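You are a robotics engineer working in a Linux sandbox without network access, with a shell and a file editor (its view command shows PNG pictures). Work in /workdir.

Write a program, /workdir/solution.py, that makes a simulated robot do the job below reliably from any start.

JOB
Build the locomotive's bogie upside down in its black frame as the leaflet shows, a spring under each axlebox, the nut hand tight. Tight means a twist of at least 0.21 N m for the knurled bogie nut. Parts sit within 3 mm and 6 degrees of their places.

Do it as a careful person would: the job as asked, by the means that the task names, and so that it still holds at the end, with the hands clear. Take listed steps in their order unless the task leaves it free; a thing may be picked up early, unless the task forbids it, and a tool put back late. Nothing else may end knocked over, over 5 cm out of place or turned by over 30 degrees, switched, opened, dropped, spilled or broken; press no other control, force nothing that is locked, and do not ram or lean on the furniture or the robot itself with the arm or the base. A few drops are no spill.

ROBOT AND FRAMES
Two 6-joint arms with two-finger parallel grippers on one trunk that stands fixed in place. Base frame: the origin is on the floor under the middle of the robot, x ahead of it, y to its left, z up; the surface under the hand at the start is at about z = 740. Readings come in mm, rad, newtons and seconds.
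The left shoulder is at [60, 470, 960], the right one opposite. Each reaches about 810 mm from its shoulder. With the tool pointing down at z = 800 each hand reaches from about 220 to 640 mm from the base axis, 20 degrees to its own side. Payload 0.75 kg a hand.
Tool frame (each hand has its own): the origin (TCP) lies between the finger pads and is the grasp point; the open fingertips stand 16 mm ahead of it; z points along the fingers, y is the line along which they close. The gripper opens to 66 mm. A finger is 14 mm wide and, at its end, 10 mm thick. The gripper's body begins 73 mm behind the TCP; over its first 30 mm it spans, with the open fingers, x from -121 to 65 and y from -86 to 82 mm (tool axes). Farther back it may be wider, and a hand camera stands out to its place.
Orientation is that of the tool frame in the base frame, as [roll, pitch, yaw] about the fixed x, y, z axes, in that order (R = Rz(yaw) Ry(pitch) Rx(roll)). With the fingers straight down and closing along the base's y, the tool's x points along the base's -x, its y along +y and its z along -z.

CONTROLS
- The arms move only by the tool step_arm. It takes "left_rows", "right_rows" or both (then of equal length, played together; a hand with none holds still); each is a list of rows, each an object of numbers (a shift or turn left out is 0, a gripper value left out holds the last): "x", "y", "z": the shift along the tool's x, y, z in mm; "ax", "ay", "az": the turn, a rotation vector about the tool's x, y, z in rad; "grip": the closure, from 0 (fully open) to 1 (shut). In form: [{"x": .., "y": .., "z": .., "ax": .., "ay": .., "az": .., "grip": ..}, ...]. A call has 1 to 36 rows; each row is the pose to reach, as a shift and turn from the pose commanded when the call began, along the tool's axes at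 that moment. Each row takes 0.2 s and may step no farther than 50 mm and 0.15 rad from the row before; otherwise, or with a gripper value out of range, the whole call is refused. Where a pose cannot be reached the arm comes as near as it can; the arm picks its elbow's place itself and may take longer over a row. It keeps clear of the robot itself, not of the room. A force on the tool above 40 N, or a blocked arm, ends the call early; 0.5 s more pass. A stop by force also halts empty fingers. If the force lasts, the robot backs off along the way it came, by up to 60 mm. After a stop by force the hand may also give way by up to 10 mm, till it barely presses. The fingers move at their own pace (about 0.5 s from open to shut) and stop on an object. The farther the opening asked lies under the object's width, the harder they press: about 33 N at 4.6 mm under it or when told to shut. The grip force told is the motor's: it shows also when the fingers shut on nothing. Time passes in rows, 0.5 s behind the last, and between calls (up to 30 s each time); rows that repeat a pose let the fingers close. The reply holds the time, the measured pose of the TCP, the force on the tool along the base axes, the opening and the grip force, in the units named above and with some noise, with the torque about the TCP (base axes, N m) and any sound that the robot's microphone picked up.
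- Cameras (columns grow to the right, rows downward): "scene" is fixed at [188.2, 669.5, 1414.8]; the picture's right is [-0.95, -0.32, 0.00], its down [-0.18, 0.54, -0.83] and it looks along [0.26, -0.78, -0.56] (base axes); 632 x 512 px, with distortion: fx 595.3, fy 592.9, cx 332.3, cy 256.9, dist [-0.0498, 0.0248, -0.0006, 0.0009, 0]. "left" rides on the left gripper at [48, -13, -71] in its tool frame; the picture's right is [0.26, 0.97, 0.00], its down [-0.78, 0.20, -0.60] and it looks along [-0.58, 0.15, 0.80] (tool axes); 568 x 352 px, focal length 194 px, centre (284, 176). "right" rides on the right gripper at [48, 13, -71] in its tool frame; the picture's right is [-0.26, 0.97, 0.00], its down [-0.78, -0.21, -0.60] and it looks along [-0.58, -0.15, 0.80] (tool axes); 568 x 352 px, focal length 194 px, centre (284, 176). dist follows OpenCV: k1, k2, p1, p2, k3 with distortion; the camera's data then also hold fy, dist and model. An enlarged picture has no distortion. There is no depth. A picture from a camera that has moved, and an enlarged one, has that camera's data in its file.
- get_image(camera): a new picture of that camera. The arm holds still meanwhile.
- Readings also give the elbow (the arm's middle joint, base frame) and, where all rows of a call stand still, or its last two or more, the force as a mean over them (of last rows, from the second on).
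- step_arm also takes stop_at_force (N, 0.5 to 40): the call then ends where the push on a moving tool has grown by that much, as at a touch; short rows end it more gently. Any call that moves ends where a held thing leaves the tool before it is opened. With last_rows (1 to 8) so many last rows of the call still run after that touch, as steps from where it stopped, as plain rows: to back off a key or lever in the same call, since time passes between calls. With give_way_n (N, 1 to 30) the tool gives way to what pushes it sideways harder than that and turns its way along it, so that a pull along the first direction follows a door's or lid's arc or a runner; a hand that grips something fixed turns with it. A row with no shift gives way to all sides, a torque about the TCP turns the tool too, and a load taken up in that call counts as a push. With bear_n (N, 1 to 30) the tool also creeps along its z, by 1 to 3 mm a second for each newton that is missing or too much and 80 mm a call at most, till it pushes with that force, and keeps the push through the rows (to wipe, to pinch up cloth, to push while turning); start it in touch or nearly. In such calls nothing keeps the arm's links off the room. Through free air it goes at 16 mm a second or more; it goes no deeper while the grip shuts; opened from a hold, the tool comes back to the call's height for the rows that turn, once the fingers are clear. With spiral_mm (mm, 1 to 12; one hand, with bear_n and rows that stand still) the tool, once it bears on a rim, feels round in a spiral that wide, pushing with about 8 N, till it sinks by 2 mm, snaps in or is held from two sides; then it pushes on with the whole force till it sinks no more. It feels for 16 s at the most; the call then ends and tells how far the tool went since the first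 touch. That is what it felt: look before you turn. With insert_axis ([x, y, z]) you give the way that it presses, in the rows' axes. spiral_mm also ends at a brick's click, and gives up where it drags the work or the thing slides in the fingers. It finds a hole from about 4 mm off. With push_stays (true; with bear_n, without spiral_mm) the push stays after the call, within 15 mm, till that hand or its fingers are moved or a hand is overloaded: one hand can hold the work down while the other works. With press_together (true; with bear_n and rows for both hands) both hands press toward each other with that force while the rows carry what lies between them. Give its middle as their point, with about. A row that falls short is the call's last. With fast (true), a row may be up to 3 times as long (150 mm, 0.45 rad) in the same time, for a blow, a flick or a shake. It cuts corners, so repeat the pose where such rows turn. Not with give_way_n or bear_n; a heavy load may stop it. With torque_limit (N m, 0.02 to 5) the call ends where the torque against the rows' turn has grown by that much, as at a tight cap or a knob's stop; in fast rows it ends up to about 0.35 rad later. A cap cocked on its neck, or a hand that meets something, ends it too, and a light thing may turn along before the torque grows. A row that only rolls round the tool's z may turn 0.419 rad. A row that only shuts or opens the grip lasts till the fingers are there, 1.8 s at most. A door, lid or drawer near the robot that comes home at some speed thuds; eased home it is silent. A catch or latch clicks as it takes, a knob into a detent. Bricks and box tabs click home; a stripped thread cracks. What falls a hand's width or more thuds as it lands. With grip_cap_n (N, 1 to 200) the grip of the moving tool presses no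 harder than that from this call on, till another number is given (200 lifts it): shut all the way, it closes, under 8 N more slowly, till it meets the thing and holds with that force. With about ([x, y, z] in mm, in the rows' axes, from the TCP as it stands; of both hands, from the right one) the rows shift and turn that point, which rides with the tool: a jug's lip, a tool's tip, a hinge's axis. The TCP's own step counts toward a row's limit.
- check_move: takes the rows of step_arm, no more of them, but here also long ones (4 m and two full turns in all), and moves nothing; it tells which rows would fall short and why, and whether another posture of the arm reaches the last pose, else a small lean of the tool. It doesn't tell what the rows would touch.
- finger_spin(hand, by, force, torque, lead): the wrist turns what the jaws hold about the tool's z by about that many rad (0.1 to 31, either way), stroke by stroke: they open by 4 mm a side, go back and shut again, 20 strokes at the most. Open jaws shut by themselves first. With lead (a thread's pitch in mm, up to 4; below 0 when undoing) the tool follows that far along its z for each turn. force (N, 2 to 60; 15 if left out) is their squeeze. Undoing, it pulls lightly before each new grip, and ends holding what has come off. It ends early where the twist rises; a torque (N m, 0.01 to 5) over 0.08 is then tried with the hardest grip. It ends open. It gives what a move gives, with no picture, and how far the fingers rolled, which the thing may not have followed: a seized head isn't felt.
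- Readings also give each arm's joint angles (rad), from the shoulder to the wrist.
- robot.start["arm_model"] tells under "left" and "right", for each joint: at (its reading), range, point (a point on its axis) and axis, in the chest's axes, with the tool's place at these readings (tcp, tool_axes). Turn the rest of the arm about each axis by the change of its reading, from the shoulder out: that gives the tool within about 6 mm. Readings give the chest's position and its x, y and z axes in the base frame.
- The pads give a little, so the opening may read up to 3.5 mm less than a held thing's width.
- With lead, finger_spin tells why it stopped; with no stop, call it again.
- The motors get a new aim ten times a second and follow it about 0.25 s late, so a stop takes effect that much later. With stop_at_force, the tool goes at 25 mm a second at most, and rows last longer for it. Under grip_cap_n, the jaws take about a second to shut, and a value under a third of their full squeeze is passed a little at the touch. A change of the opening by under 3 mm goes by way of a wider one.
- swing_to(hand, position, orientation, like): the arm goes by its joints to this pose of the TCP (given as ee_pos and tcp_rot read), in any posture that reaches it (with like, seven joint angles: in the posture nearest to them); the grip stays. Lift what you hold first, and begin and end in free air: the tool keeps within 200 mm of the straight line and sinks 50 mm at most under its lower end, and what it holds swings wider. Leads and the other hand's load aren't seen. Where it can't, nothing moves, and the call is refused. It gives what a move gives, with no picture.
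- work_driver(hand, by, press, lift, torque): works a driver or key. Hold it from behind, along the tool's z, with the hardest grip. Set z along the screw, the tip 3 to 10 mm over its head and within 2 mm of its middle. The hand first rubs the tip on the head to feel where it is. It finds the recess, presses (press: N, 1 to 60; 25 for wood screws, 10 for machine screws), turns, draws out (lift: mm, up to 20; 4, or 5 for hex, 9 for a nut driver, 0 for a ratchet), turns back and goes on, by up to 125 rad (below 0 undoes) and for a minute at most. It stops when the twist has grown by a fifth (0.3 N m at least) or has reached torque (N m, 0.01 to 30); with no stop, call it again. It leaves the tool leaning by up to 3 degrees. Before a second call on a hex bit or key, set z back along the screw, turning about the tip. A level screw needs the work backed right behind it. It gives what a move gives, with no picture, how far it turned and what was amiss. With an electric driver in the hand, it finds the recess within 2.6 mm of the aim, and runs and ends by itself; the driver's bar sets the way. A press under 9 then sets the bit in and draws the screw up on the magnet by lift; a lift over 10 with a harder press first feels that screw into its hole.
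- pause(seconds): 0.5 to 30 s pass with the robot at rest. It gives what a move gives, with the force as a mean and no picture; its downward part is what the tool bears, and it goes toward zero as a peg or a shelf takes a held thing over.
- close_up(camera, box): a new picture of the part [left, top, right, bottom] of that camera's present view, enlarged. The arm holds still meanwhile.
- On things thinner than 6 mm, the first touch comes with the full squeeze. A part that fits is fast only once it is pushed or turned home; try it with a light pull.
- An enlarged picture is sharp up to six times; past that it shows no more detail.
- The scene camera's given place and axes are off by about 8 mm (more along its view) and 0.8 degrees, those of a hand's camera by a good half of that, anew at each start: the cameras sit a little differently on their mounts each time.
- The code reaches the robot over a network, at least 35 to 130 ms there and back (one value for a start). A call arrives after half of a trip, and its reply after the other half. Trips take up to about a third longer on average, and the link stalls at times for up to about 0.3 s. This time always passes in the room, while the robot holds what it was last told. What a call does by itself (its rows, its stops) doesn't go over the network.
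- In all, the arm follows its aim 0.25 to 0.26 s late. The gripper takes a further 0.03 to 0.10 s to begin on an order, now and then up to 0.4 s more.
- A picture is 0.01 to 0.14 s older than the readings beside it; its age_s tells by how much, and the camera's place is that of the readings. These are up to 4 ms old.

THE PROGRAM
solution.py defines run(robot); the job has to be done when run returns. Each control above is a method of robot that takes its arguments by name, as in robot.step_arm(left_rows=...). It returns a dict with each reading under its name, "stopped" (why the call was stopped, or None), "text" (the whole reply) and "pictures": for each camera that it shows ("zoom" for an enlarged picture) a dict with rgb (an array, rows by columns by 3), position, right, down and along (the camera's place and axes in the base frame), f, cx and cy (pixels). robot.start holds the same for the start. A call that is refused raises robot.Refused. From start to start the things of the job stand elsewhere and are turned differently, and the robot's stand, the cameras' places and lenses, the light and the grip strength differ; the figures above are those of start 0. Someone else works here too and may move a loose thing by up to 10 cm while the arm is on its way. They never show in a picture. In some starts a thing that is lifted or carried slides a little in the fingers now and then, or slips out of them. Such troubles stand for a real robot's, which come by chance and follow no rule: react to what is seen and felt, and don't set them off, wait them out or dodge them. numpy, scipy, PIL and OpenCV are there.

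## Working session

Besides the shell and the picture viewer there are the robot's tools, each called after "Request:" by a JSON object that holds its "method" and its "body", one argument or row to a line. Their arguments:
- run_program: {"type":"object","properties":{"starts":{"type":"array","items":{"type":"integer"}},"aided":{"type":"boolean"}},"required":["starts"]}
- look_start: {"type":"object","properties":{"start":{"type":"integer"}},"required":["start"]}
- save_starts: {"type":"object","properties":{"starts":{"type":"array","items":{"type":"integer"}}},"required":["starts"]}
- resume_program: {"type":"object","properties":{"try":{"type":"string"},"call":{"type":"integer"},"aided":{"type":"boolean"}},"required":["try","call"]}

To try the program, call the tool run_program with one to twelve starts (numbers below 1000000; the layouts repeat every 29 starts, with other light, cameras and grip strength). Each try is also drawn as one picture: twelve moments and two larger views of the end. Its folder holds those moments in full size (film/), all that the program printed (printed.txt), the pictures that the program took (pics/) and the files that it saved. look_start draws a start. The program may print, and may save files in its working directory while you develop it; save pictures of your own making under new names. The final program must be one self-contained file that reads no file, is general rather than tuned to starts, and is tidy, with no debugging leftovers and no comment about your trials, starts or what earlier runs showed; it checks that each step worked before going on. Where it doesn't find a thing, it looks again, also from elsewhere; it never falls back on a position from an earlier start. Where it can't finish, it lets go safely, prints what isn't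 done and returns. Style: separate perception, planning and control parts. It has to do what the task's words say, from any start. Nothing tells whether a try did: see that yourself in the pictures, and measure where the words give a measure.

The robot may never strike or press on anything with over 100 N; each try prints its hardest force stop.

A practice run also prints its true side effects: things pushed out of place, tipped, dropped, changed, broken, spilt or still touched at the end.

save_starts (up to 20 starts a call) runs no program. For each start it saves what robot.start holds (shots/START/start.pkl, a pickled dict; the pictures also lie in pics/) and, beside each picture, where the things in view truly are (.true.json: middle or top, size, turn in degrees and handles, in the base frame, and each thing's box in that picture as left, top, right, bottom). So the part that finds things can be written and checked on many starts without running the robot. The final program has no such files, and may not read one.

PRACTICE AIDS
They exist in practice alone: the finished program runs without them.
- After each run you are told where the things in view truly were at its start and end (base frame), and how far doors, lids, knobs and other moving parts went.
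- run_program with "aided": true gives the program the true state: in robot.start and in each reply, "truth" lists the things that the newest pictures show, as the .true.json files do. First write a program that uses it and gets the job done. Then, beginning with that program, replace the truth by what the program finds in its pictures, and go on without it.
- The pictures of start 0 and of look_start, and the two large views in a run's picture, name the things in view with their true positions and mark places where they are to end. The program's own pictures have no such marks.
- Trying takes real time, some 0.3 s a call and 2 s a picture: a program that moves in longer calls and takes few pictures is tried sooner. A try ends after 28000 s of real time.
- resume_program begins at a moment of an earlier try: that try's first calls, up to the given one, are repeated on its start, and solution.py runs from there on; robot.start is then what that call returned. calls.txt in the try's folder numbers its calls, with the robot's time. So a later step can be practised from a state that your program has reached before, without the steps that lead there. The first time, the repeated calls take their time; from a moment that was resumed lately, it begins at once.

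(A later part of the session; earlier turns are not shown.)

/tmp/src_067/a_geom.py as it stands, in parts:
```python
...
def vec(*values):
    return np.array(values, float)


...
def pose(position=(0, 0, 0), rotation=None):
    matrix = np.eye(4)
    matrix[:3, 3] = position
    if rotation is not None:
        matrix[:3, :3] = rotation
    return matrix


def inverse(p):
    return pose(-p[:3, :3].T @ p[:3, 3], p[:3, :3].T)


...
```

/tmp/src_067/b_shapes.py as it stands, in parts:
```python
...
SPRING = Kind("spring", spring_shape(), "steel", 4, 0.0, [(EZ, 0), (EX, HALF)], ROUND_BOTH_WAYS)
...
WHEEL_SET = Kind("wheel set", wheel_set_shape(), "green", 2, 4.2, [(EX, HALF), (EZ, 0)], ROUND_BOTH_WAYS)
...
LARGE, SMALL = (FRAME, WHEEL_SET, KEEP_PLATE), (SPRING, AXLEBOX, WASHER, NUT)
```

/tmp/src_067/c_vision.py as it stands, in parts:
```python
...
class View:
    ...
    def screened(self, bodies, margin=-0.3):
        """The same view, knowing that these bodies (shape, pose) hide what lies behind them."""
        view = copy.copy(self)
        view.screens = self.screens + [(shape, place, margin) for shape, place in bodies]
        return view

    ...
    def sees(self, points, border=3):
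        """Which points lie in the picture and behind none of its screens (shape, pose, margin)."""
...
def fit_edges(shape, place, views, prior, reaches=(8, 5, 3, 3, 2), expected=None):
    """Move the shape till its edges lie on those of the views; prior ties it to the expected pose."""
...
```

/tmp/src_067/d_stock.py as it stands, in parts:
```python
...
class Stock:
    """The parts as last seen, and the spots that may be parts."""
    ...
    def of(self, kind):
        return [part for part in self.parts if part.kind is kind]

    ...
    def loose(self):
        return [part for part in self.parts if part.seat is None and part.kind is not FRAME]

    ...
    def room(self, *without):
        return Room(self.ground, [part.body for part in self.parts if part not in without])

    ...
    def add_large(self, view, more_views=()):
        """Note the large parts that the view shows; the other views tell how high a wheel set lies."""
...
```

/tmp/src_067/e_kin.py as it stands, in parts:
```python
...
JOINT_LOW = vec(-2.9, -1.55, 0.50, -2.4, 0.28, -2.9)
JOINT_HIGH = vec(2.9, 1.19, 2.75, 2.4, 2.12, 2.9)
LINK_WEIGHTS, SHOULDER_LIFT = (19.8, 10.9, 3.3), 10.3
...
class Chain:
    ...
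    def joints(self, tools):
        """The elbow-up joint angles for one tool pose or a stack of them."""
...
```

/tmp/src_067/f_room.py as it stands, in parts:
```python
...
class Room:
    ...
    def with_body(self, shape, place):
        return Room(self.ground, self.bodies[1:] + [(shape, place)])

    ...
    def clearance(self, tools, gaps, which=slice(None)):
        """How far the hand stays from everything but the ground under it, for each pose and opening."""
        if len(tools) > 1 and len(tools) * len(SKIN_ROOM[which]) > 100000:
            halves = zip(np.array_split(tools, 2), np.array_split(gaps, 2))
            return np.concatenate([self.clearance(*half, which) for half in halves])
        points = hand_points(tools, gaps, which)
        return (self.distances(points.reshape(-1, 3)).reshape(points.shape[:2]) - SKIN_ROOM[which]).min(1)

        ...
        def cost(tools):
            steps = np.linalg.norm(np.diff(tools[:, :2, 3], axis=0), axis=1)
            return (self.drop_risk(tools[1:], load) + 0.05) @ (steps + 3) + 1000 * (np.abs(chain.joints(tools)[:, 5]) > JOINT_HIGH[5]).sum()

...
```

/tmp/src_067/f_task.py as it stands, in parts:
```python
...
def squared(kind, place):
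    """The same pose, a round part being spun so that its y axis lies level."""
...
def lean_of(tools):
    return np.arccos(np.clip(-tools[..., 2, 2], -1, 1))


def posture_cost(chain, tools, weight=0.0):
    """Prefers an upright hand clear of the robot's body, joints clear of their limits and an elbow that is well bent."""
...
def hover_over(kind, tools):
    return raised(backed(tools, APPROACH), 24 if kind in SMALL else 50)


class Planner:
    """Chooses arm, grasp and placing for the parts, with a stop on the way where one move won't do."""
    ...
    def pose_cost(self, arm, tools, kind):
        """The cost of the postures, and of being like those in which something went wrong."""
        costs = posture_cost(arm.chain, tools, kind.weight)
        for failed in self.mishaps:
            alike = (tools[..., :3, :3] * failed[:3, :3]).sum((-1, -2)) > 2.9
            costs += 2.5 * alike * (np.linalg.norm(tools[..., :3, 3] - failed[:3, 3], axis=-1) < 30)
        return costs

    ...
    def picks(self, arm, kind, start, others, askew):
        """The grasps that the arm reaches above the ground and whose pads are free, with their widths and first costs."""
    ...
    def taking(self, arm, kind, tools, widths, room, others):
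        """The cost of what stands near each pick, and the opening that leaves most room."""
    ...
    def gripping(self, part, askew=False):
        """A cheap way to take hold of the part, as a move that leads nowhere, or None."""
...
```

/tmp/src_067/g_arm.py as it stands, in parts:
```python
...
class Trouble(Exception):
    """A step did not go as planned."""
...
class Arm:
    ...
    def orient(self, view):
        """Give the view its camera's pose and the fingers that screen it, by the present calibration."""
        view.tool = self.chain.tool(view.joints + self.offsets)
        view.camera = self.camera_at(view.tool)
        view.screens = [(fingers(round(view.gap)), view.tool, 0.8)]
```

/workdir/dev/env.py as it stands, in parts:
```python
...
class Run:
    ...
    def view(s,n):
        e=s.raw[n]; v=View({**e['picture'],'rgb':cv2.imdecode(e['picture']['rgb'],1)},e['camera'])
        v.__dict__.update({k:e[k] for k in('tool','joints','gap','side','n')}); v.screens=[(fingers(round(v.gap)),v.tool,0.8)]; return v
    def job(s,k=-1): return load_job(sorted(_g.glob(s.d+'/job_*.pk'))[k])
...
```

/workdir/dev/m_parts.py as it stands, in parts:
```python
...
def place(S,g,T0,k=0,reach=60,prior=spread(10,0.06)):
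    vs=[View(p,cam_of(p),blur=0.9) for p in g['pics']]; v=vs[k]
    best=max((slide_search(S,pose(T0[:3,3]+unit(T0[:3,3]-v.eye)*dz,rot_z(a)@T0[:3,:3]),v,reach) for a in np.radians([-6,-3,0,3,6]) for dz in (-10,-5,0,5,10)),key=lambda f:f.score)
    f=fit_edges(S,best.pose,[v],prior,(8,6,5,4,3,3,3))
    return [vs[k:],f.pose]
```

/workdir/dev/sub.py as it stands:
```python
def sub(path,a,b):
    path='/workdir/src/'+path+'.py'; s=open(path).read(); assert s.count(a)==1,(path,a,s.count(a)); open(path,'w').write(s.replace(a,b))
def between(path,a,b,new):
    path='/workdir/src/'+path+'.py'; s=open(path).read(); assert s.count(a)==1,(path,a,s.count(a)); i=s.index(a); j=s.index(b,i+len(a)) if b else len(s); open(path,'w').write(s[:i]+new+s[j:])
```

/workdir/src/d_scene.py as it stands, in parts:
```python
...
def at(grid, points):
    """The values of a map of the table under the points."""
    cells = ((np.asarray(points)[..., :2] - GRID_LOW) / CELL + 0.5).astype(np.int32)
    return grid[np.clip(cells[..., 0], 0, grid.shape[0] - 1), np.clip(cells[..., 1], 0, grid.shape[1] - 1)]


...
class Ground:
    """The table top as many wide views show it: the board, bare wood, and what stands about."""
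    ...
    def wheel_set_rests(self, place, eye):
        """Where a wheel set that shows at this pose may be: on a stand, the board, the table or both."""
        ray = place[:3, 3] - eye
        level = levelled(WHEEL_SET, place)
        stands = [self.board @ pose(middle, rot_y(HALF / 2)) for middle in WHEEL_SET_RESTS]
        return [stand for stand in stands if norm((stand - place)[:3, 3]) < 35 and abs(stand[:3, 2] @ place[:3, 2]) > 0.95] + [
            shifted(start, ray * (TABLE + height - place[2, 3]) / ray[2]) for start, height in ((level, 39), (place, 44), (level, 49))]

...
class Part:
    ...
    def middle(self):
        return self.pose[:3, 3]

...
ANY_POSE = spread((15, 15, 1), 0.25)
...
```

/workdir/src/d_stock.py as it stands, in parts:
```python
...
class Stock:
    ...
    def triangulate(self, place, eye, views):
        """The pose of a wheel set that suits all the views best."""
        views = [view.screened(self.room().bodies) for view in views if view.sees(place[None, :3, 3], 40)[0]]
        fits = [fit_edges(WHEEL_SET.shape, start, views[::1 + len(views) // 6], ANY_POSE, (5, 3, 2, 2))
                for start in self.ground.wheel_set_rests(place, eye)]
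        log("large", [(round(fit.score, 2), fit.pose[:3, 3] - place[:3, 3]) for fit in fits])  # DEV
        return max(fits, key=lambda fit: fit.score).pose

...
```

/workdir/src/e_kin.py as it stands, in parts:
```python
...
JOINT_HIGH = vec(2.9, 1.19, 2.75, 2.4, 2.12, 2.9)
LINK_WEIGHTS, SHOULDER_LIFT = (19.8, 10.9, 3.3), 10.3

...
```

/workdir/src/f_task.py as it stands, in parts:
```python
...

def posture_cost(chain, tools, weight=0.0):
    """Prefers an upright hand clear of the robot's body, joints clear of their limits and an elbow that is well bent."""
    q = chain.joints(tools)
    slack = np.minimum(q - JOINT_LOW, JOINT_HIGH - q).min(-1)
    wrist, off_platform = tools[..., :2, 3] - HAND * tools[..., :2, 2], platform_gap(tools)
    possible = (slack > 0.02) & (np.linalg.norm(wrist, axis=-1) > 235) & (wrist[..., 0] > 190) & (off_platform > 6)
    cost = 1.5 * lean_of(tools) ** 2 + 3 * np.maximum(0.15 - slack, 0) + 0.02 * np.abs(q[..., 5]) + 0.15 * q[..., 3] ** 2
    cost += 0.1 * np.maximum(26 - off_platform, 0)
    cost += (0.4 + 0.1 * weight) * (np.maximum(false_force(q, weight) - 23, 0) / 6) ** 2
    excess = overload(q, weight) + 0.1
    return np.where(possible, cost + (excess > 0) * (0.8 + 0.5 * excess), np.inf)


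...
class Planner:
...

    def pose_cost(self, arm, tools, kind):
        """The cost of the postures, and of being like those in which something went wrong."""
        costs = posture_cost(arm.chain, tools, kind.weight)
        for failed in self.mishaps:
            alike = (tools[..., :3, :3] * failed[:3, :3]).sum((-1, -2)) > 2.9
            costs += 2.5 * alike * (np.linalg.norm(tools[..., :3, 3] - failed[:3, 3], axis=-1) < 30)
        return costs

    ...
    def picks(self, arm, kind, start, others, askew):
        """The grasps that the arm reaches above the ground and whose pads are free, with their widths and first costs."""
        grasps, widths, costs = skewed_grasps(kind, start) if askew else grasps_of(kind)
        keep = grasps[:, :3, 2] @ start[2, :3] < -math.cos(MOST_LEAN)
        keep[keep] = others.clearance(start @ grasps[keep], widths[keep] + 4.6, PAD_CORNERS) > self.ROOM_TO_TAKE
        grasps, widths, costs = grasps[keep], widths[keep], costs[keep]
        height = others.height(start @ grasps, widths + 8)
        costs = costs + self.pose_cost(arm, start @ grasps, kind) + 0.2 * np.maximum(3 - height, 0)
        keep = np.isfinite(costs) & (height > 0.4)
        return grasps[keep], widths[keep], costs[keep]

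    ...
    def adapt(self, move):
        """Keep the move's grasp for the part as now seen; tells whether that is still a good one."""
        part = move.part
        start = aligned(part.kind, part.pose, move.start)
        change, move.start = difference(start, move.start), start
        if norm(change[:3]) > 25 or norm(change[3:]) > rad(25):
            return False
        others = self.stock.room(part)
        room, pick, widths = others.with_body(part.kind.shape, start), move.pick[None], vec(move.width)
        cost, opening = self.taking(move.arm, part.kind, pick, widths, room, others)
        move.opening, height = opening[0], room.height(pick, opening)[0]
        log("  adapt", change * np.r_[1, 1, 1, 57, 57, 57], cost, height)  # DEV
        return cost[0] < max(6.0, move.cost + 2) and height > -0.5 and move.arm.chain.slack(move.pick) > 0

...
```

```bash
cd /workdir; grep -n "def wheel_set_rests" -A22 src/d_scene.py; grep -n "def fit_lying" -A22 src/d_scene.py; cat > /tmp/b.py <<'E'
exec(open('/workdir/dev/t_plan.py').read().split("if __name__")[0])
log=lambda *a:None
import re
def tri(step,reaches):
    def triangulate(self, place, eye, views):
        views = [view.screened(self.room().bodies) for view in views if view.sees(place[None, :3, 3], 40)[0]]
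        fits = [fit_edges(WHEEL_SET.shape, start, views[::1 + len(views) // step], ANY_POSE, reaches) for start in self.ground.wheel_set_rests(place, eye)]
        f=max(fits, key=lambda fit: fit.score); SC.append(f.score); return f.pose
    return triangulate
for r in ['055_49','064_78','067_93','067_96','064_84','067_87'][int(sys.argv[1])::2]:
    R=Run(r); j=R.job(0); S=j.stock
    V=[R.view(n) for n in range(24,0,-1) if R.raw[n]['picture']['f']<200]
    for v in V: {'left':j.left,'right':j.right}[v.side].orient(v)
    print(r,'old',[p.middle.round() for p in S.of(WHEEL_SET)],'sights',[f[2][:3,3].round() for f in R.fits if f[1]=='wheel set' and f[2][2,3]<800 and f[2][1,3]>-60][:4])
    for a in ((6,(5,3,2,2)),(10,(5,3,2,2)),(10,(7,5,4,3,2,2))):
        N=Stock(Ground(S.ground.board,V)); Stock.triangulate=tri(*a); SC=[]; t=time.time()
        for v in V: N.add_large(v.screened([]),V)
        print('   ',a,[p.middle.round() for p in N.of(WHEEL_SET)],np.round(SC,2),'%.1f'%(time.time()-t),flush=True)
E
(python3 /tmp/b.py 0 > /tmp/o0 2>&1 &  python3 /tmp/b.py 1 > /tmp/o1 2>&1; wait); cat /tmp/o0 /tmp/o1 | sed 's/np.float64//g;s/array//g'
```

```text
154:    def wheel_set_rests(self, place, eye):
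155-        """Where a wheel set that shows at this pose may be: on a stand, the board, the table or both."""
156-        ray = place[:3, 3] - eye
157-        level = levelled(WHEEL_SET, place)
158-        stands = [self.board @ pose(middle, rot_y(HALF / 2)) for middle in WHEEL_SET_RESTS]
159-        return [stand for stand in stands if norm((stand - place)[:3, 3]) < 35 and abs(stand[:3, 2] @ place[:3, 2]) > 0.95] + [
160-            shifted(start, ray * (TABLE + height - place[2, 3]) / ray[2]) for start, height in ((level, 39), (place, 44), (level, 49))]
161-
162-    def is_even(self, kind, place):
163-        """Whether nothing under the part could tilt it."""
164-        middle, radius = place[:3, 3], kind.shape.radius
165-        return abs(self.beyond_board(middle)) > radius + 2 and FIXTURES.distance([apply(inverse(self.board), middle)])[0] > radius
166-
167-
168-class Part:
169-    """One thing on the table, with its latest fit."""
170-
171-    def __init__(self, kind, fit):
172-        self.kind, self.pose, self.score = kind, fit.pose, fit.score
173-        self.seat, self.misses = None, 0
174-
175-    @property
176-    def margin(self):
206:def fit_lying(kind, place, view, ground):
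207-    """Fit the part as lying flat, or as leaning where the ground and the picture speak for that."""
208-    shape = kind.shape
209-    if kind is WHEEL_SET:
210-        return max((fit_edges(shape, start, [view], ANY_POSE, (5, 4, 3, 3, 2, 2))
211-                    for start in ground.wheel_set_rests(place, view.eye)), key=lambda fit: fit.score)
212-    flat = Fit(levelled(kind, place), 0.0, 0)
213-    for reaches in ((5, 4), (3, 2, 2)):
214-        flat = fit_edges(shape, ground.lay(kind, flat.pose, view.eye), [view], LYING_FLAT, reaches)
215-    flat.flat = True
216-    if kind is FRAME or ground.is_even(kind, flat.pose):
217-        return flat
218-    leaning = Fit(place, 0.0, 0)
219-    for reaches in ((5, 4), (3, 3), (2, 2)):
220-        leaning = fit_edges(shape, ground.lay(kind, leaning.pose, view.eye), [view], LEANING, reaches)
221-    return leaning if leaning.score > flat.score + 0.05 and kind.rest_of(leaning.pose)[2] > rad(4) else flat
222-
223-
224-def best_slides(shape, guesses, view, reach, count):
225-    """The guesses that the view bears out best, when each may be off by reach (mm)."""
226-    pixels = reach * view.scale_at(guesses[0][:3, 3])
227-    slid = [slide_search(shape, guess, view, pixels, 120) for guess in guesses]
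228-    usual = np.percentile([fit.count for fit in slid], 80) + 1
055_49 old [([544.,  62., 791.]), ([540., 247., 779.])] sights [([532., 242., 783.]), ([544.,  60., 790.]), ([418., 177., 786.]), ([399.,  32., 789.])]
    (6, (5, 3, 2, 2)) [([545.,  61., 791.]), ([535., 243., 779.])] [0.57 0.46] 7.9
    (10, (5, 3, 2, 2)) [([544.,  62., 791.]), ([535., 243., 779.])] [0.52 0.47] 7.1
    (10, (7, 5, 4, 3, 2, 2)) [([544.,  62., 791.]), ([535., 242., 779.])] [0.52 0.47] 7.2
067_93 old [([496.,  63., 791.]), ([545., 191., 778.])] sights [([497.,  63., 791.]), ([542., 179., 780.]), ([538., 181., 784.]), ([540., 183., 780.])]
    (6, (5, 3, 2, 2)) [([498.,  62., 790.]), ([537., 188., 784.])] [0.59 0.41] 5.3
    (10, (5, 3, 2, 2)) [([496.,  62., 791.]), ([538., 189., 783.])] [0.54 0.49] 5.5
    (10, (7, 5, 4, 3, 2, 2)) [([496.,  62., 791.]), ([538., 189., 783.])] [0.54 0.5 ] 5.9
064_84 old [([507.,  65., 791.]), ([531., 282., 784.])] sights [([507.,  66., 790.]), ([531., 285., 778.]), ([384.,  36., 788.])]
    (6, (5, 3, 2, 2)) [([507.,  66., 792.]), ([531., 283., 782.])] [0.56 0.57] 11.5
    (10, (5, 3, 2, 2)) [([507.,  66., 791.]), ([531., 283., 782.])] [0.56 0.57] 10.5
    (10, (7, 5, 4, 3, 2, 2)) [([507.,  66., 791.]), ([531., 283., 782.])] [0.56 0.57] 9.1
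064_78 old [([544.,  61., 791.]), ([537., 243., 778.])] sights [([545.,  60., 790.]), ([535., 242., 782.]), ([416.,  31., 788.])]
    (6, (5, 3, 2, 2)) [([544.,  61., 791.]), ([534., 238., 783.])] [0.54 0.53] 7.5
    (10, (5, 3, 2, 2)) [([544.,  61., 791.]), ([534., 239., 783.])] [0.54 0.5 ] 10.2
    (10, (7, 5, 4, 3, 2, 2)) [([544.,  61., 791.]), ([534., 239., 782.])] [0.54 0.5 ] 6.8
067_96 old [([598.,  18., 791.]), ([637., 222., 780.])] sights [([597.,  19., 790.]), ([632., 214., 777.]), ([466.,  17., 789.])]
    (6, (5, 3, 2, 2)) [([598.,  18., 791.]), ([633., 211., 784.])] [0.58 0.55] 6.2
    (10, (5, 3, 2, 2)) [([599.,  19., 791.]), ([634., 212., 783.])] [0.57 0.53] 5.1
    (10, (7, 5, 4, 3, 2, 2)) [([599.,  19., 791.]), ([633., 211., 783.])] [0.57 0.56] 8.4
067_87 old [([495.,  69., 791.]), ([517., 231., 778.])] sights [([494.,  70., 791.]), ([515., 226., 778.]), ([368.,  50., 787.])]
    (6, (5, 3, 2, 2)) [([495.,  68., 791.]), ([519., 231., 779.])] [0.53 0.5 ] 11.2
    (10, (5, 3, 2, 2)) [([495.,  68., 791.]), ([518., 230., 780.])] [0.52 0.5 ] 10.9
    (10, (7, 5, 4, 3, 2, 2)) [([495.,  68., 791.]), ([516., 227., 780.])] [0.52 0.54] 6.7
```

```bash
cd /workdir; cat > /tmp/e.py <<'E'
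exec(open('dev/sub.py').read())
sub('d_stock','''views[::1 + len(views) // 6], ANY_POSE, (5, 3, 2, 2))''','''views[::1 + len(views) // 10], ANY_POSE, (7, 5, 4, 3, 2, 2))''')
sub('f_task','''def posture_cost(chain, tools, weight=0.0):
    """Prefers an upright hand clear of the robot's body, joints clear of their limits and an elbow that is well bent."""
    q = chain.joints(tools)
    slack = np.minimum(q - JOINT_LOW, JOINT_HIGH - q).min(-1)
''','''def posture_cost(chain, tools, weight=0.0, stretch=False):
    """Prefers an upright hand clear of the robot's body, joints clear of their limits and an elbow that is well bent.

    With stretch, the shoulder may go down to its stop, at a high cost.
    """
    q = chain.joints(tools)
    slack = np.minimum(q - JOINT_LOW, JOINT_HIGH + stretch * STRETCH - q).min(-1)
''')
sub('f_task','''    cost += 0.1 * np.maximum(26 - off_platform, 0)
''','''    cost += 0.1 * np.maximum(26 - off_platform, 0) + (q[..., 1] > JOINT_HIGH[1] - 0.02) * (10 + 50 * (q[..., 1] - JOINT_HIGH[1]))
''')
sub('e_kin','''LINK_WEIGHTS, SH''','''STRETCH = vec(0, 0.05, 0, 0, 0, 0)
LINK_WEIGHTS, SH''')
sub('f_task','''    def pose_cost(self, arm, tools, kind):''','''    def pose_cost(self, arm, tools, kind, stretch=False):''')
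sub('f_task','''costs = posture_cost(arm.chain, tools, kind.weight)
        for''','''costs = posture_cost(arm.chain, tools, kind.weight, stretch)
        for''')
sub('f_task','''self.pose_cost(arm, start @ grasps, kind) +''','''self.pose_cost(arm, start @ grasps, kind, kind in SMALL) +''')
sub('f_task','''height > -0.5 and move.arm.chain.slack(move.pick) > 0''','''height > -0.5 and move.arm.chain.slack(move.pick) > -0.035''')
E
python3 /tmp/e.py; cat > /tmp/b.py <<'E'
exec(open('/workdir/dev/t_plan.py').read().split("if __name__")[0])
log=lambda *a:None
j=Run('067_90').job(-1); S=j.stock; P=Planner(S,j.left,j.right)
print(j.left.offsets,j.right.offsets)
sp=[p for p in S.loose() if p.kind is SPRING]; sp=max(sp,key=lambda p:p.middle[0]); S.parts=[p for p in S.parts if p is sp or p.kind is not SPRING]
for x in (625,630,635,640,644,647,650,655):
    sp.pose=pose((x,14.5,747)); m=P.gripping(sp)
    print(x,np.hypot(x-60,470-14.5).round(),m and (m.arm.side,round(m.cost,1),np.degrees(lean_of(m.pick)).round(),inverse(m.grasp)[:3,3].round(1),m.arm.chain.joints(m.pick).round(3),m.arm.chain.joints(hover_over(SPRING,m.pick)).round(2)))
E
python3 /tmp/b.py; grep -h -A1 "^\[.*\] \[\[" runs/06[47]*/log.txt | grep "^\[.*\[\[" | sed 's/.*\[\[//' | awk 'NR%2==0{printf "%s/%s ", $2,$3}'
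```

```text
[ 0.01 -0.   -0.   -0.04 -0.02 -0.04] [ 0.01  0.   -0.   -0.04 -0.02  0.  ]
625 726.0 None
630 730.0 None
635 734.0 None
640 737.0 None
644 741.0 None
647 743.0 None
650 745.0 None
655 749.0 None
-0.11/0.11 -0.32/0.39 0.07/-0.11 -0.57/0.48 -0.19/0.05 -0.61/1.01 -0.32/0.22 -0.03/0.24 -0.17/0.1 -0.05/-0.42 0.17/-0.51 0.46/-0.54 -0.45/0.58 0.08/-0.65 -0.17/-0.04 -0.41/0.18 0.28/-0.37 -0.26/0.31 -0.18/-0.08 -0.17/0.53 
```

```bash
cd /workdir; cat > /tmp/b.py <<'E'
exec(open('/workdir/dev/t_plan.py').read().split("if __name__")[0])
log=lambda *a:None
j=Run('067_90').job(-1); S=j.stock; P=Planner(S,j.left,j.right)
sp=[p for p in S.loose() if p.kind is SPRING]; sp=max(sp,key=lambda p:p.middle[0]); S.parts=[p for p in S.parts if p is sp or p.kind is not SPRING]
for x in (600,610,620,625,630,635,640,644,647,650,655):
    sp.pose=pose((x,14.5,747)); m=P.gripping(sp); arm=j.left
    start=squared(SPRING,sp.pose); others=S.room(sp); room=others.with_body(SPRING.shape,start)
    g,w,c=P.picks(arm,SPRING,start,others,False)
    s=''
    if len(g):
        more,op=P.taking(arm,SPRING,start@g,w,room,others); k=(c+more).argmin() if np.isfinite(more).any() else c.argmin(); T=start@g[k]
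        s=(np.isfinite(more).sum(),round(c[k],1),np.degrees(lean_of(T)).round(),inverse(g[k])[:3,3].round(1),arm.chain.joints(T).round(2),arm.chain.joints(hover_over(SPRING,T)).round(2),room.clearance(T[None],vec(20)).round(1))
    print(x,np.hypot(x-60,470-14.5).round(),bool(m),len(g),*s)
print(at(S.ground.canopy,np.array([[x,14.5,0] for x in range(620,720,10)])))
E
python3 /tmp/b.py
```

```text
600 706.0 False 127 0 1.7 45.0 [ 4.5  0.  13. ] [-0.75  1.11  0.93  0.47  0.36 -0.6 ] [-0.75  0.99  1.06  0.48  0.36 -0.61] [-8.2]
610 714.0 False 79 0 1.8 45.0 [ 2.5  0.  14. ] [-0.74  1.14  0.88  0.42  0.37 -0.54] [-0.74  1.01  1.02  0.43  0.37 -0.56] [-5.6]
620 722.0 False 32 0 2.2 45.0 [ 2.5 -0.  14. ] [-0.66  1.17  0.82 -0.25  0.38  0.32] [-0.65  1.03  0.97 -0.26  0.37  0.34] [-7.5]
625 726.0 False 28 0 12.3 45.0 [-0. -0. 15.] [-0.65  1.18  0.8  -0.25  0.39  0.33] [-0.65  1.04  0.96 -0.27  0.38  0.35] [-7.4]
630 730.0 False 13 0 13.9 45.0 [-0. -0. 15.] [-0.65  1.2   0.76 -0.25  0.41  0.33] [-0.64  1.06  0.92 -0.27  0.4   0.35] [-6.6]
635 734.0 False 0
640 737.0 False 0
644 741.0 False 0
647 743.0 False 0
650 745.0 False 0
655 749.0 False 0
[0. 0. 0. 0. 0. 0. 0. 0. 0. 0.]
```

```bash
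cd /workdir; diff -r /tmp/src_067 src | grep -E '^(diff|[0-9])' | head -80; diff /tmp/src_067/e_kin.py src/e_kin.py; diff /tmp/src_067/f_task.py src/f_task.py
```

```text
diff -r /tmp/src_067/d_calib.py src/d_calib.py
18,19c18,19
28c28
diff -r /tmp/src_067/d_stock.py src/d_stock.py
92c92
diff -r /tmp/src_067/d_stray.py src/d_stray.py
9c9
51,55c51,66
66a78,82
72,73c88
103c118,148
105,106c150
114c158
126c170
128c172
135,136c179
diff -r /tmp/src_067/e_kin.py src/e_kin.py
9a10
diff -r /tmp/src_067/f_task.py src/f_task.py
116,117c116,120
119c122
123c126
200c203
202c205
220c223
559c562
diff -r /tmp/src_067/h_eyes.py src/h_eyes.py
44c44,46
48,51c50,55
249c253,254
9a10
> STRETCH = vec(0, 0.05, 0, 0, 0, 0)
116,117c116,120
< def posture_cost(chain, tools, weight=0.0):
<     """Prefers an upright hand clear of the robot's body, joints clear of their limits and an elbow that is well bent."""
---
> def posture_cost(chain, tools, weight=0.0, stretch=False):
>     """Prefers an upright hand clear of the robot's body, joints clear of their limits and an elbow that is well bent.
> 
>     With stretch, the shoulder may go down to its stop, at a high cost.
>     """
119c122
<     slack = np.minimum(q - JOINT_LOW, JOINT_HIGH - q).min(-1)
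---
>     slack = np.minimum(q - JOINT_LOW, JOINT_HIGH + stretch * STRETCH - q).min(-1)
123c126
<     cost += 0.1 * np.maximum(26 - off_platform, 0)
---
>     cost += 0.1 * np.maximum(26 - off_platform, 0) + (q[..., 1] > JOINT_HIGH[1] - 0.02) * (10 + 50 * (q[..., 1] - JOINT_HIGH[1]))
200c203
<     def pose_cost(self, arm, tools, kind):
---
>     def pose_cost(self, arm, tools, kind, stretch=False):
202c205
<         costs = posture_cost(arm.chain, tools, kind.weight)
---
>         costs = posture_cost(arm.chain, tools, kind.weight, stretch)
220c223
<         costs = costs + self.pose_cost(arm, start @ grasps, kind) + 0.2 * np.maximum(3 - height, 0)
---
>         costs = costs + self.pose_cost(arm, start @ grasps, kind, kind in SMALL) + 0.2 * np.maximum(3 - height, 0)
559c562
<         return cost[0] < max(6.0, move.cost + 2) and height > -0.5 and move.arm.chain.slack(move.pick) > 0
---
>         return cost[0] < max(6.0, move.cost + 2) and height > -0.5 and move.arm.chain.slack(move.pick) > -0.035
```

```bash
cd /workdir; cp /tmp/src_067/e_kin.py src/e_kin.py; cp /tmp/src_067/f_task.py src/f_task.py; grep -n "def calibrate" -A45 src/h_eyes.py | head -120; sed -n 30,75p src/h_eyes.py; cat dev/build.py
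```

```text
59:    def calibrate(self, arm):
60-        """Look at the board from many postures, and at the fingertips."""
61-        calibration = self.calibration
62-        view, fit = self.find_board(arm)
63-        calibration.add(arm, view, fit, "board")
64-        calibration.solve()
65-        centre = flat_pose(*calibration.things["board"])[:3, 3]
66-        tools = [arm.facing(centre, pointing(rad(yaw), rad(lean), arm.chain.bearing(centre) + rad(aside)), distance)
67-                 for yaw in range(0, 360, 30) for lean in (0, 15, 30, 42) for aside in (-35, 0, 35)
68-                 for distance in (270, 340)]
69-        tools = [tool for tool in tools if arm.chain.slack(tool) > 0.03 and tool[2, 3] > TABLE + 165
70-                 and 290 < tool[0, 3] < centre[0] + 40 and abs(arm.chain.joints(tool)[5]) < 2.3]
71-        seen_fingers = False
72-        for index, tool in enumerate(varied(arm, tools, 8)):
73-            self.soar(arm, tool)
74-            view = arm.look()
75-            self.overviews.append((arm, view))
76-            fit = fit_board(view, flat_pose(*calibration.things["board"]), rough=True)
77-            log("  view", fit.score, fit.count, view.joints)  # DEV
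78-            if fit.score > 0.5 and fit.count > 120:
79-                calibration.add(arm, view, fit, "board")
80-            if index > 1 and not seen_fingers:
81-                views = [arm.look(apply(arm.tool, (PAD_X, side * 36, 12)), 4) for side in (1, -1)]
82-                fit = fit_fingers(views)
83-                log("  fingers", fit.score)  # DEV
84-                seen_fingers = fit.score > 0.8
85-                if seen_fingers:
86-                    calibration.add(arm, views[0], fit)
87-            misfits = calibration.solve()
88-        log(misfits, calibration.values * np.r_[[57.3] * 6, 1, 1, 1, [57.3] * 3], calibration.things)  # DEV
89-
90-    def get_to_know(self):
91-        """Calibrate both arms, map the table and find the parts."""
92-        for arm, other in ((self.left, self.right), (self.right, self.left)):
93-            self.park(other)
94-            self.overviews.append((other, other.look()))
95-            self.calibrate(arm)
96-        for arm, view in self.overviews:
97-            arm.orient(view)
98-        views, self.overviews = [view for _, view in reversed(self.overviews)], []
99-        board = flat_pose(*self.calibration.things["board"])
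100-        stock = self.stock = Stock(Ground(board, views))
101-        for view in views:
102-            stock.add_large(view.screened([]), views)
103-        stock.ground = Ground(board, views, stock.parts)
104-        self.search(stock.missing, None)
        self.calibration = Calibration([self.left, self.right])
        self.overviews, self.stock, self.move = [], None, None

    def soar(self, arm, goal):
        """Go to a pose high above everything on the table."""
        arm.follow(arm.chain.sweep(arm.tool, goal), BRISK)

    def park(self, arm):
        if self.stock:
            self.cross(arm, parking(arm))
        else:
            self.soar(arm, parking(arm))

    def find_board(self, arm):
        """A view and a fit of the board. Until its heading is known, it is tried both lengthwise and crosswise."""
        side, known = np.sign(arm.chain.shoulder[1]), self.calibration.things.get("board")
        headings = np.radians(np.arange(-45, 135, 6)).reshape(2, -1) if known is None else [known[2] + np.radians((-6, 0, 6))]
        for x, y, z, yaw, lean in ((330, 70, 1040, 0, 15), (330, 180, 1080, -35, 25), (380, 20, 1000, -20, 0)):
            self.soar(arm, pose((x, side * y, z), pointing(side * rad(yaw), rad(lean), side * rad(yaw))))
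            view = arm.look()
            self.overviews.append((arm, view))
            guesses = [guess for guess in (spot_board(view, yaws) for yaws in headings) if guess.score > 0.3]
            fits = [fit_board(view, guess.pose, rough=True) for guess in guesses]
            fit = max((fit for fit in fits if fit.count > 170), key=lambda fit: fit.score, default=None)
            log("board", arm.side, [(round(g.score, 2), round(f.score, 2), f.count, f.pose[:3, 3]) for g, f in zip(guesses, fits)])  # DEV
            if fit and fit.score > 0.5:
                return view, fit
        raise Trouble("the parts board was not found")

    def calibrate(self, arm):
        """Look at the board from many postures, and at the fingertips."""
        calibration = self.calibration
        view, fit = self.find_board(arm)
        calibration.add(arm, view, fit, "board")
        calibration.solve()
        centre = flat_pose(*calibration.things["board"])[:3, 3]
        tools = [arm.facing(centre, pointing(rad(yaw), rad(lean), arm.chain.bearing(centre) + rad(aside)), distance)
                 for yaw in range(0, 360, 30) for lean in (0, 15, 30, 42) for aside in (-35, 0, 35)
                 for distance in (270, 340)]
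        tools = [tool for tool in tools if arm.chain.slack(tool) > 0.03 and tool[2, 3] > TABLE + 165
                 and 290 < tool[0, 3] < centre[0] + 40 and abs(arm.chain.joints(tool)[5]) < 2.3]
        seen_fingers = False
        for index, tool in enumerate(varied(arm, tools, 8)):
            self.soar(arm, tool)
            view = arm.look()
            self.overviews.append((arm, view))
"""python3 dev/build.py [final | EXPERIMENT.py]"""
import glob,sys,re
arg=sys.argv[1] if len(sys.argv)>1 else None
text=''.join(open(f).read()+'\n' for f in sorted(glob.glob('/workdir/src/*.py')))
if arg=='final':
    text=''.join(l for l in text.splitlines(True) if not l.rstrip().endswith('# DEV'))
    text=re.sub(r'\n{4,}','\n\n\n',text).rstrip()+'\n'
else:
    text=text.replace('job = Job(robot)','job = resumed(robot)')
    text+=open('/workdir/dev/devlib.py').read()
    for arg in sys.argv[1:]:
        if arg.endswith('.pk'): text=text.replace('RESUME = None  #R','RESUME = %r'%glob.glob('/workdir/runs/'+arg.replace('_','_start',1))[0])
        else: text+='\n'+open(arg).read()
compile(text,'solution.py','exec')
open('/workdir/solution.py','w').write(text); print(len(text.splitlines()),'lines')
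```

```bash
cd /workdir; cat src/d_calib.py | head -150; grep -c "# DEV" src/*.py
```

```text
# ======================================================================================
# Perception: where the hands and their cameras truly are
# ======================================================================================

def flat_pose(x, y, yaw):
    return pose((x, y, TABLE), rot_z(yaw))


def yaw_of(place):
    return math.atan2(place[1, 0], place[0, 0])


def greenness(view):
    return view.tone[..., 1] - view.tone[..., 0]


def spot_board(view, yaws):
    """A first guess of the board's pose: where a mat-sized patch of green, turned by one of the angles, lies on the table."""
    cell, rim = 5.0, 20.0
    x, y = np.meshgrid(np.arange(50, 1000, cell), np.arange(-600, 600, cell), indexing="ij")
    ground = np.dstack([x, y, np.full(x.shape, TABLE + BOARD_HEIGHT)])
    green = (greenness(view) > 0.06) & (np.abs(view.tone[..., 2] - view.tone[..., 1]) < 0.17)
    votes = view.sample(np.where(green, 1, -0.7).astype(np.float32), view.project(ground))
    votes *= view.sees(ground.reshape(-1, 3)).reshape(x.shape)
    u, v = np.meshgrid(*[np.arange(-250, 251, cell)] * 2, indexing="ij")
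    guesses = []
    for yaw in yaws:
        outside = (np.abs(np.dstack([u, v]) @ rot_z(yaw)[:2, :2]) - MAT_HALF).max(2)
        pattern = np.where(outside < 0, 1, np.where(outside < rim, -1.5, 0)).astype(np.float32)
        match = cv2.filter2D(votes, -1, pattern, borderType=cv2.BORDER_CONSTANT) / (outside < 0).sum()
        best = np.unravel_index(match.argmax(), match.shape)
        guesses.append(Fit(flat_pose(x[best], y[best], yaw), float(match[best]), 0))
    return max(guesses, key=lambda guess: guess.score)


def fit_board(view, guess, rough):
    view = view.showing(greenness(view), 0.3)
    if not rough:
        return fit_edges(BOARD, guess, [view], spread(20, 0.1), (4, 3, 2, 2))
    starts = [slide_search(BOARD, nudged(guess, np.r_[0, 0, 0, tilt]), view, 25).pose
              for tilt in (0 * EX, 0.07 * EX, -0.07 * EX, 0.07 * EY, -0.07 * EY)]
    return max((fit_edges(BOARD, start, [view], spread(30, 0.1), (16, 12, 9, 6, 4, 3, 2, 2)) for start in starts),
               key=lambda fit: fit.score)


def fit_fingers(views):
    shape, tool = fingers(round(views[0].gap)), views[0].tool
    bare = [copy.copy(view) for view in views]
    for view in bare:
        view.screens = []
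    fits = [fit_edges(shape, slide_search(shape, tool, view, 70).pose, bare, spread(10, 0.01), (24, 16, 10, 6, 4, 3, 2))
            for view in bare]
    return max(fits, key=lambda fit: fit.score)


class Calibration:
    """Finds the joints' offsets and the cameras' mounts from sightings of things that lie flat."""

    def __init__(self, arms):
        self.arms = arms
        self.sightings, self.things = [], {}
        self.values = np.zeros((len(arms), 12))

    def add(self, arm, view, fit, name=None):
        """Note a fit of the named thing; without a name it is one of the arm's own fingers."""
        lever = np.eye(6)
        lever[:3, 3:] = np.cross(fit.pose[:3, 3] - view.eye, np.eye(3))
        wobble = lever @ np.linalg.inv(spread(0.3, 0.001) if name else spread(0.05, 0.001)) @ lever.T
        doubt = np.linalg.inv(fit.information + spread(100, 1)) + wobble
        weight = np.linalg.cholesky(np.linalg.inv(doubt)).T
        self.sightings.append((self.arms.index(arm), view.joints, view.camera, fit.pose, weight, name))
        if name and name not in self.things:
            self.things[name] = vec(*fit.pose[:2, 3], yaw_of(fit.pose))

    def misfits(self, values, things):
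        mounts = [nudged(arm.nominal_mount, v[6:]) for arm, v in zip(self.arms, values)]
        rows = []
        for index, joints, camera, seen, weight, name in self.sightings:
            thing = np.eye(4)
            if name:
                thing = inverse(self.arms[index].chain.tool(joints + values[index, :6])) @ flat_pose(*things[name])
            rows.append(weight @ difference(camera @ inverse(mounts[index]) @ thing, seen))
        return np.array(rows)

    def solve(self):
        count, usual = self.values.size, np.r_[[rad(2.5)] * 6, [3.5] * 3, [rad(0.5)] * 3]

        def unpack(x):
            return x[:count].reshape(-1, 12), dict(zip(self.things, x[count:].reshape(-1, 3)))

        def residuals(x):
            rows = self.misfits(*unpack(x))
            rows /= (1 + (rows ** 2).sum(1, keepdims=True) / 30) ** 0.25
            return np.r_[rows.ravel(), (unpack(x)[0] / usual).ravel()]

        start = np.concatenate([self.values.ravel(), *self.things.values()])
        self.values, self.things = unpack(least_squares(residuals, start, x_scale="jac", max_nfev=12).x)
        for arm, v in zip(self.arms, self.values):
            arm.offsets, arm.mount = v[:6].copy(), nudged(arm.nominal_mount, v[6:])
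        return np.linalg.norm(self.misfits(self.values, self.things), axis=1)
src/a_geom.py:0
src/b_shapes.py:0
src/c_vision.py:0
src/d_calib.py:0
src/d_scene.py:1
src/d_stock.py:1
src/d_stray.py:2
src/e_kin.py:0
src/f_room.py:0
src/f_task.py:2
src/g_arm.py:7
src/h_eyes.py:15
src/i_job.py:33
```

```bash
cd /workdir; grep -n "def varied" -A16 src/h_eyes.py; sed -n '/^def run/,$p' src/i_job.py; python3 dev/build.py; cp -r src /tmp/src_068
```

```text
6:def varied(arm, tools, count):
7-    """So many of the poses, as unlike in their joints as can be, in an order that is quick to visit."""
8-    joints = arm.chain.joints(np.array(tools)) * vec(2, 3, 2, 2, 2, 0.8)
9-    chosen = [int(np.argmin(np.linalg.norm(joints - np.median(joints, 0), axis=1)))]
10-    while len(chosen) < min(count, len(tools)):
11-        chosen.append(int(np.linalg.norm(joints[:, None] - joints[chosen], axis=2).min(1).argmax()))
12-    return [tools[index] for index in sorted(chosen, key=lambda index: joints[index, 5])]
13-
14-
15-def parking(arm):
16-    return pose((320, arm.chain.shoulder[1], 1020), pointing())
17-
18-
19-TRAVEL_OF_RIM = vec(1, 1, 1, 100, 100, 100)
20-VIEWING_LEANS = [(0, 0)] + [(lean, aside) for lean in (12, 24, 36, 46) for aside in (-60, -30, 0, 30, 60)] + [
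21-    (12, aside) for aside in (120, 180, 240)]
22-
def run(robot):
    job = Job(robot)
    try:
        job.build()
        print("The bogie is built and its nut is tight.")
    except (Trouble, robot.Refused) as trouble:
        print(f"Not done: {trouble}. Still to be fitted:", ", ".join(seat.kind.name for seat in job.empty_seats()))
        log("END", trouble)  # DEV
    finally:
        job.withdraw()
        log("FINISHED t", job.right.reply["time_s"], "cpu", cpu())  # DEV
3585 lines
```

```bash
cd /workdir; python3 - <<'E'
exec(open('dev/sub.py').read())
sub('h_eyes','''        seen_fingers = False
        for index, tool in enumerate(varied''','''        if not tools:
            raise Trouble("the parts board can't be looked at from where it lies")
        seen_fingers = False
        for index, tool in enumerate(varied''')
E
python3 dev/build.py; rm -rf /tmp/src_068; cp -r src /tmp/src_068
```

```text
3587 lines
```

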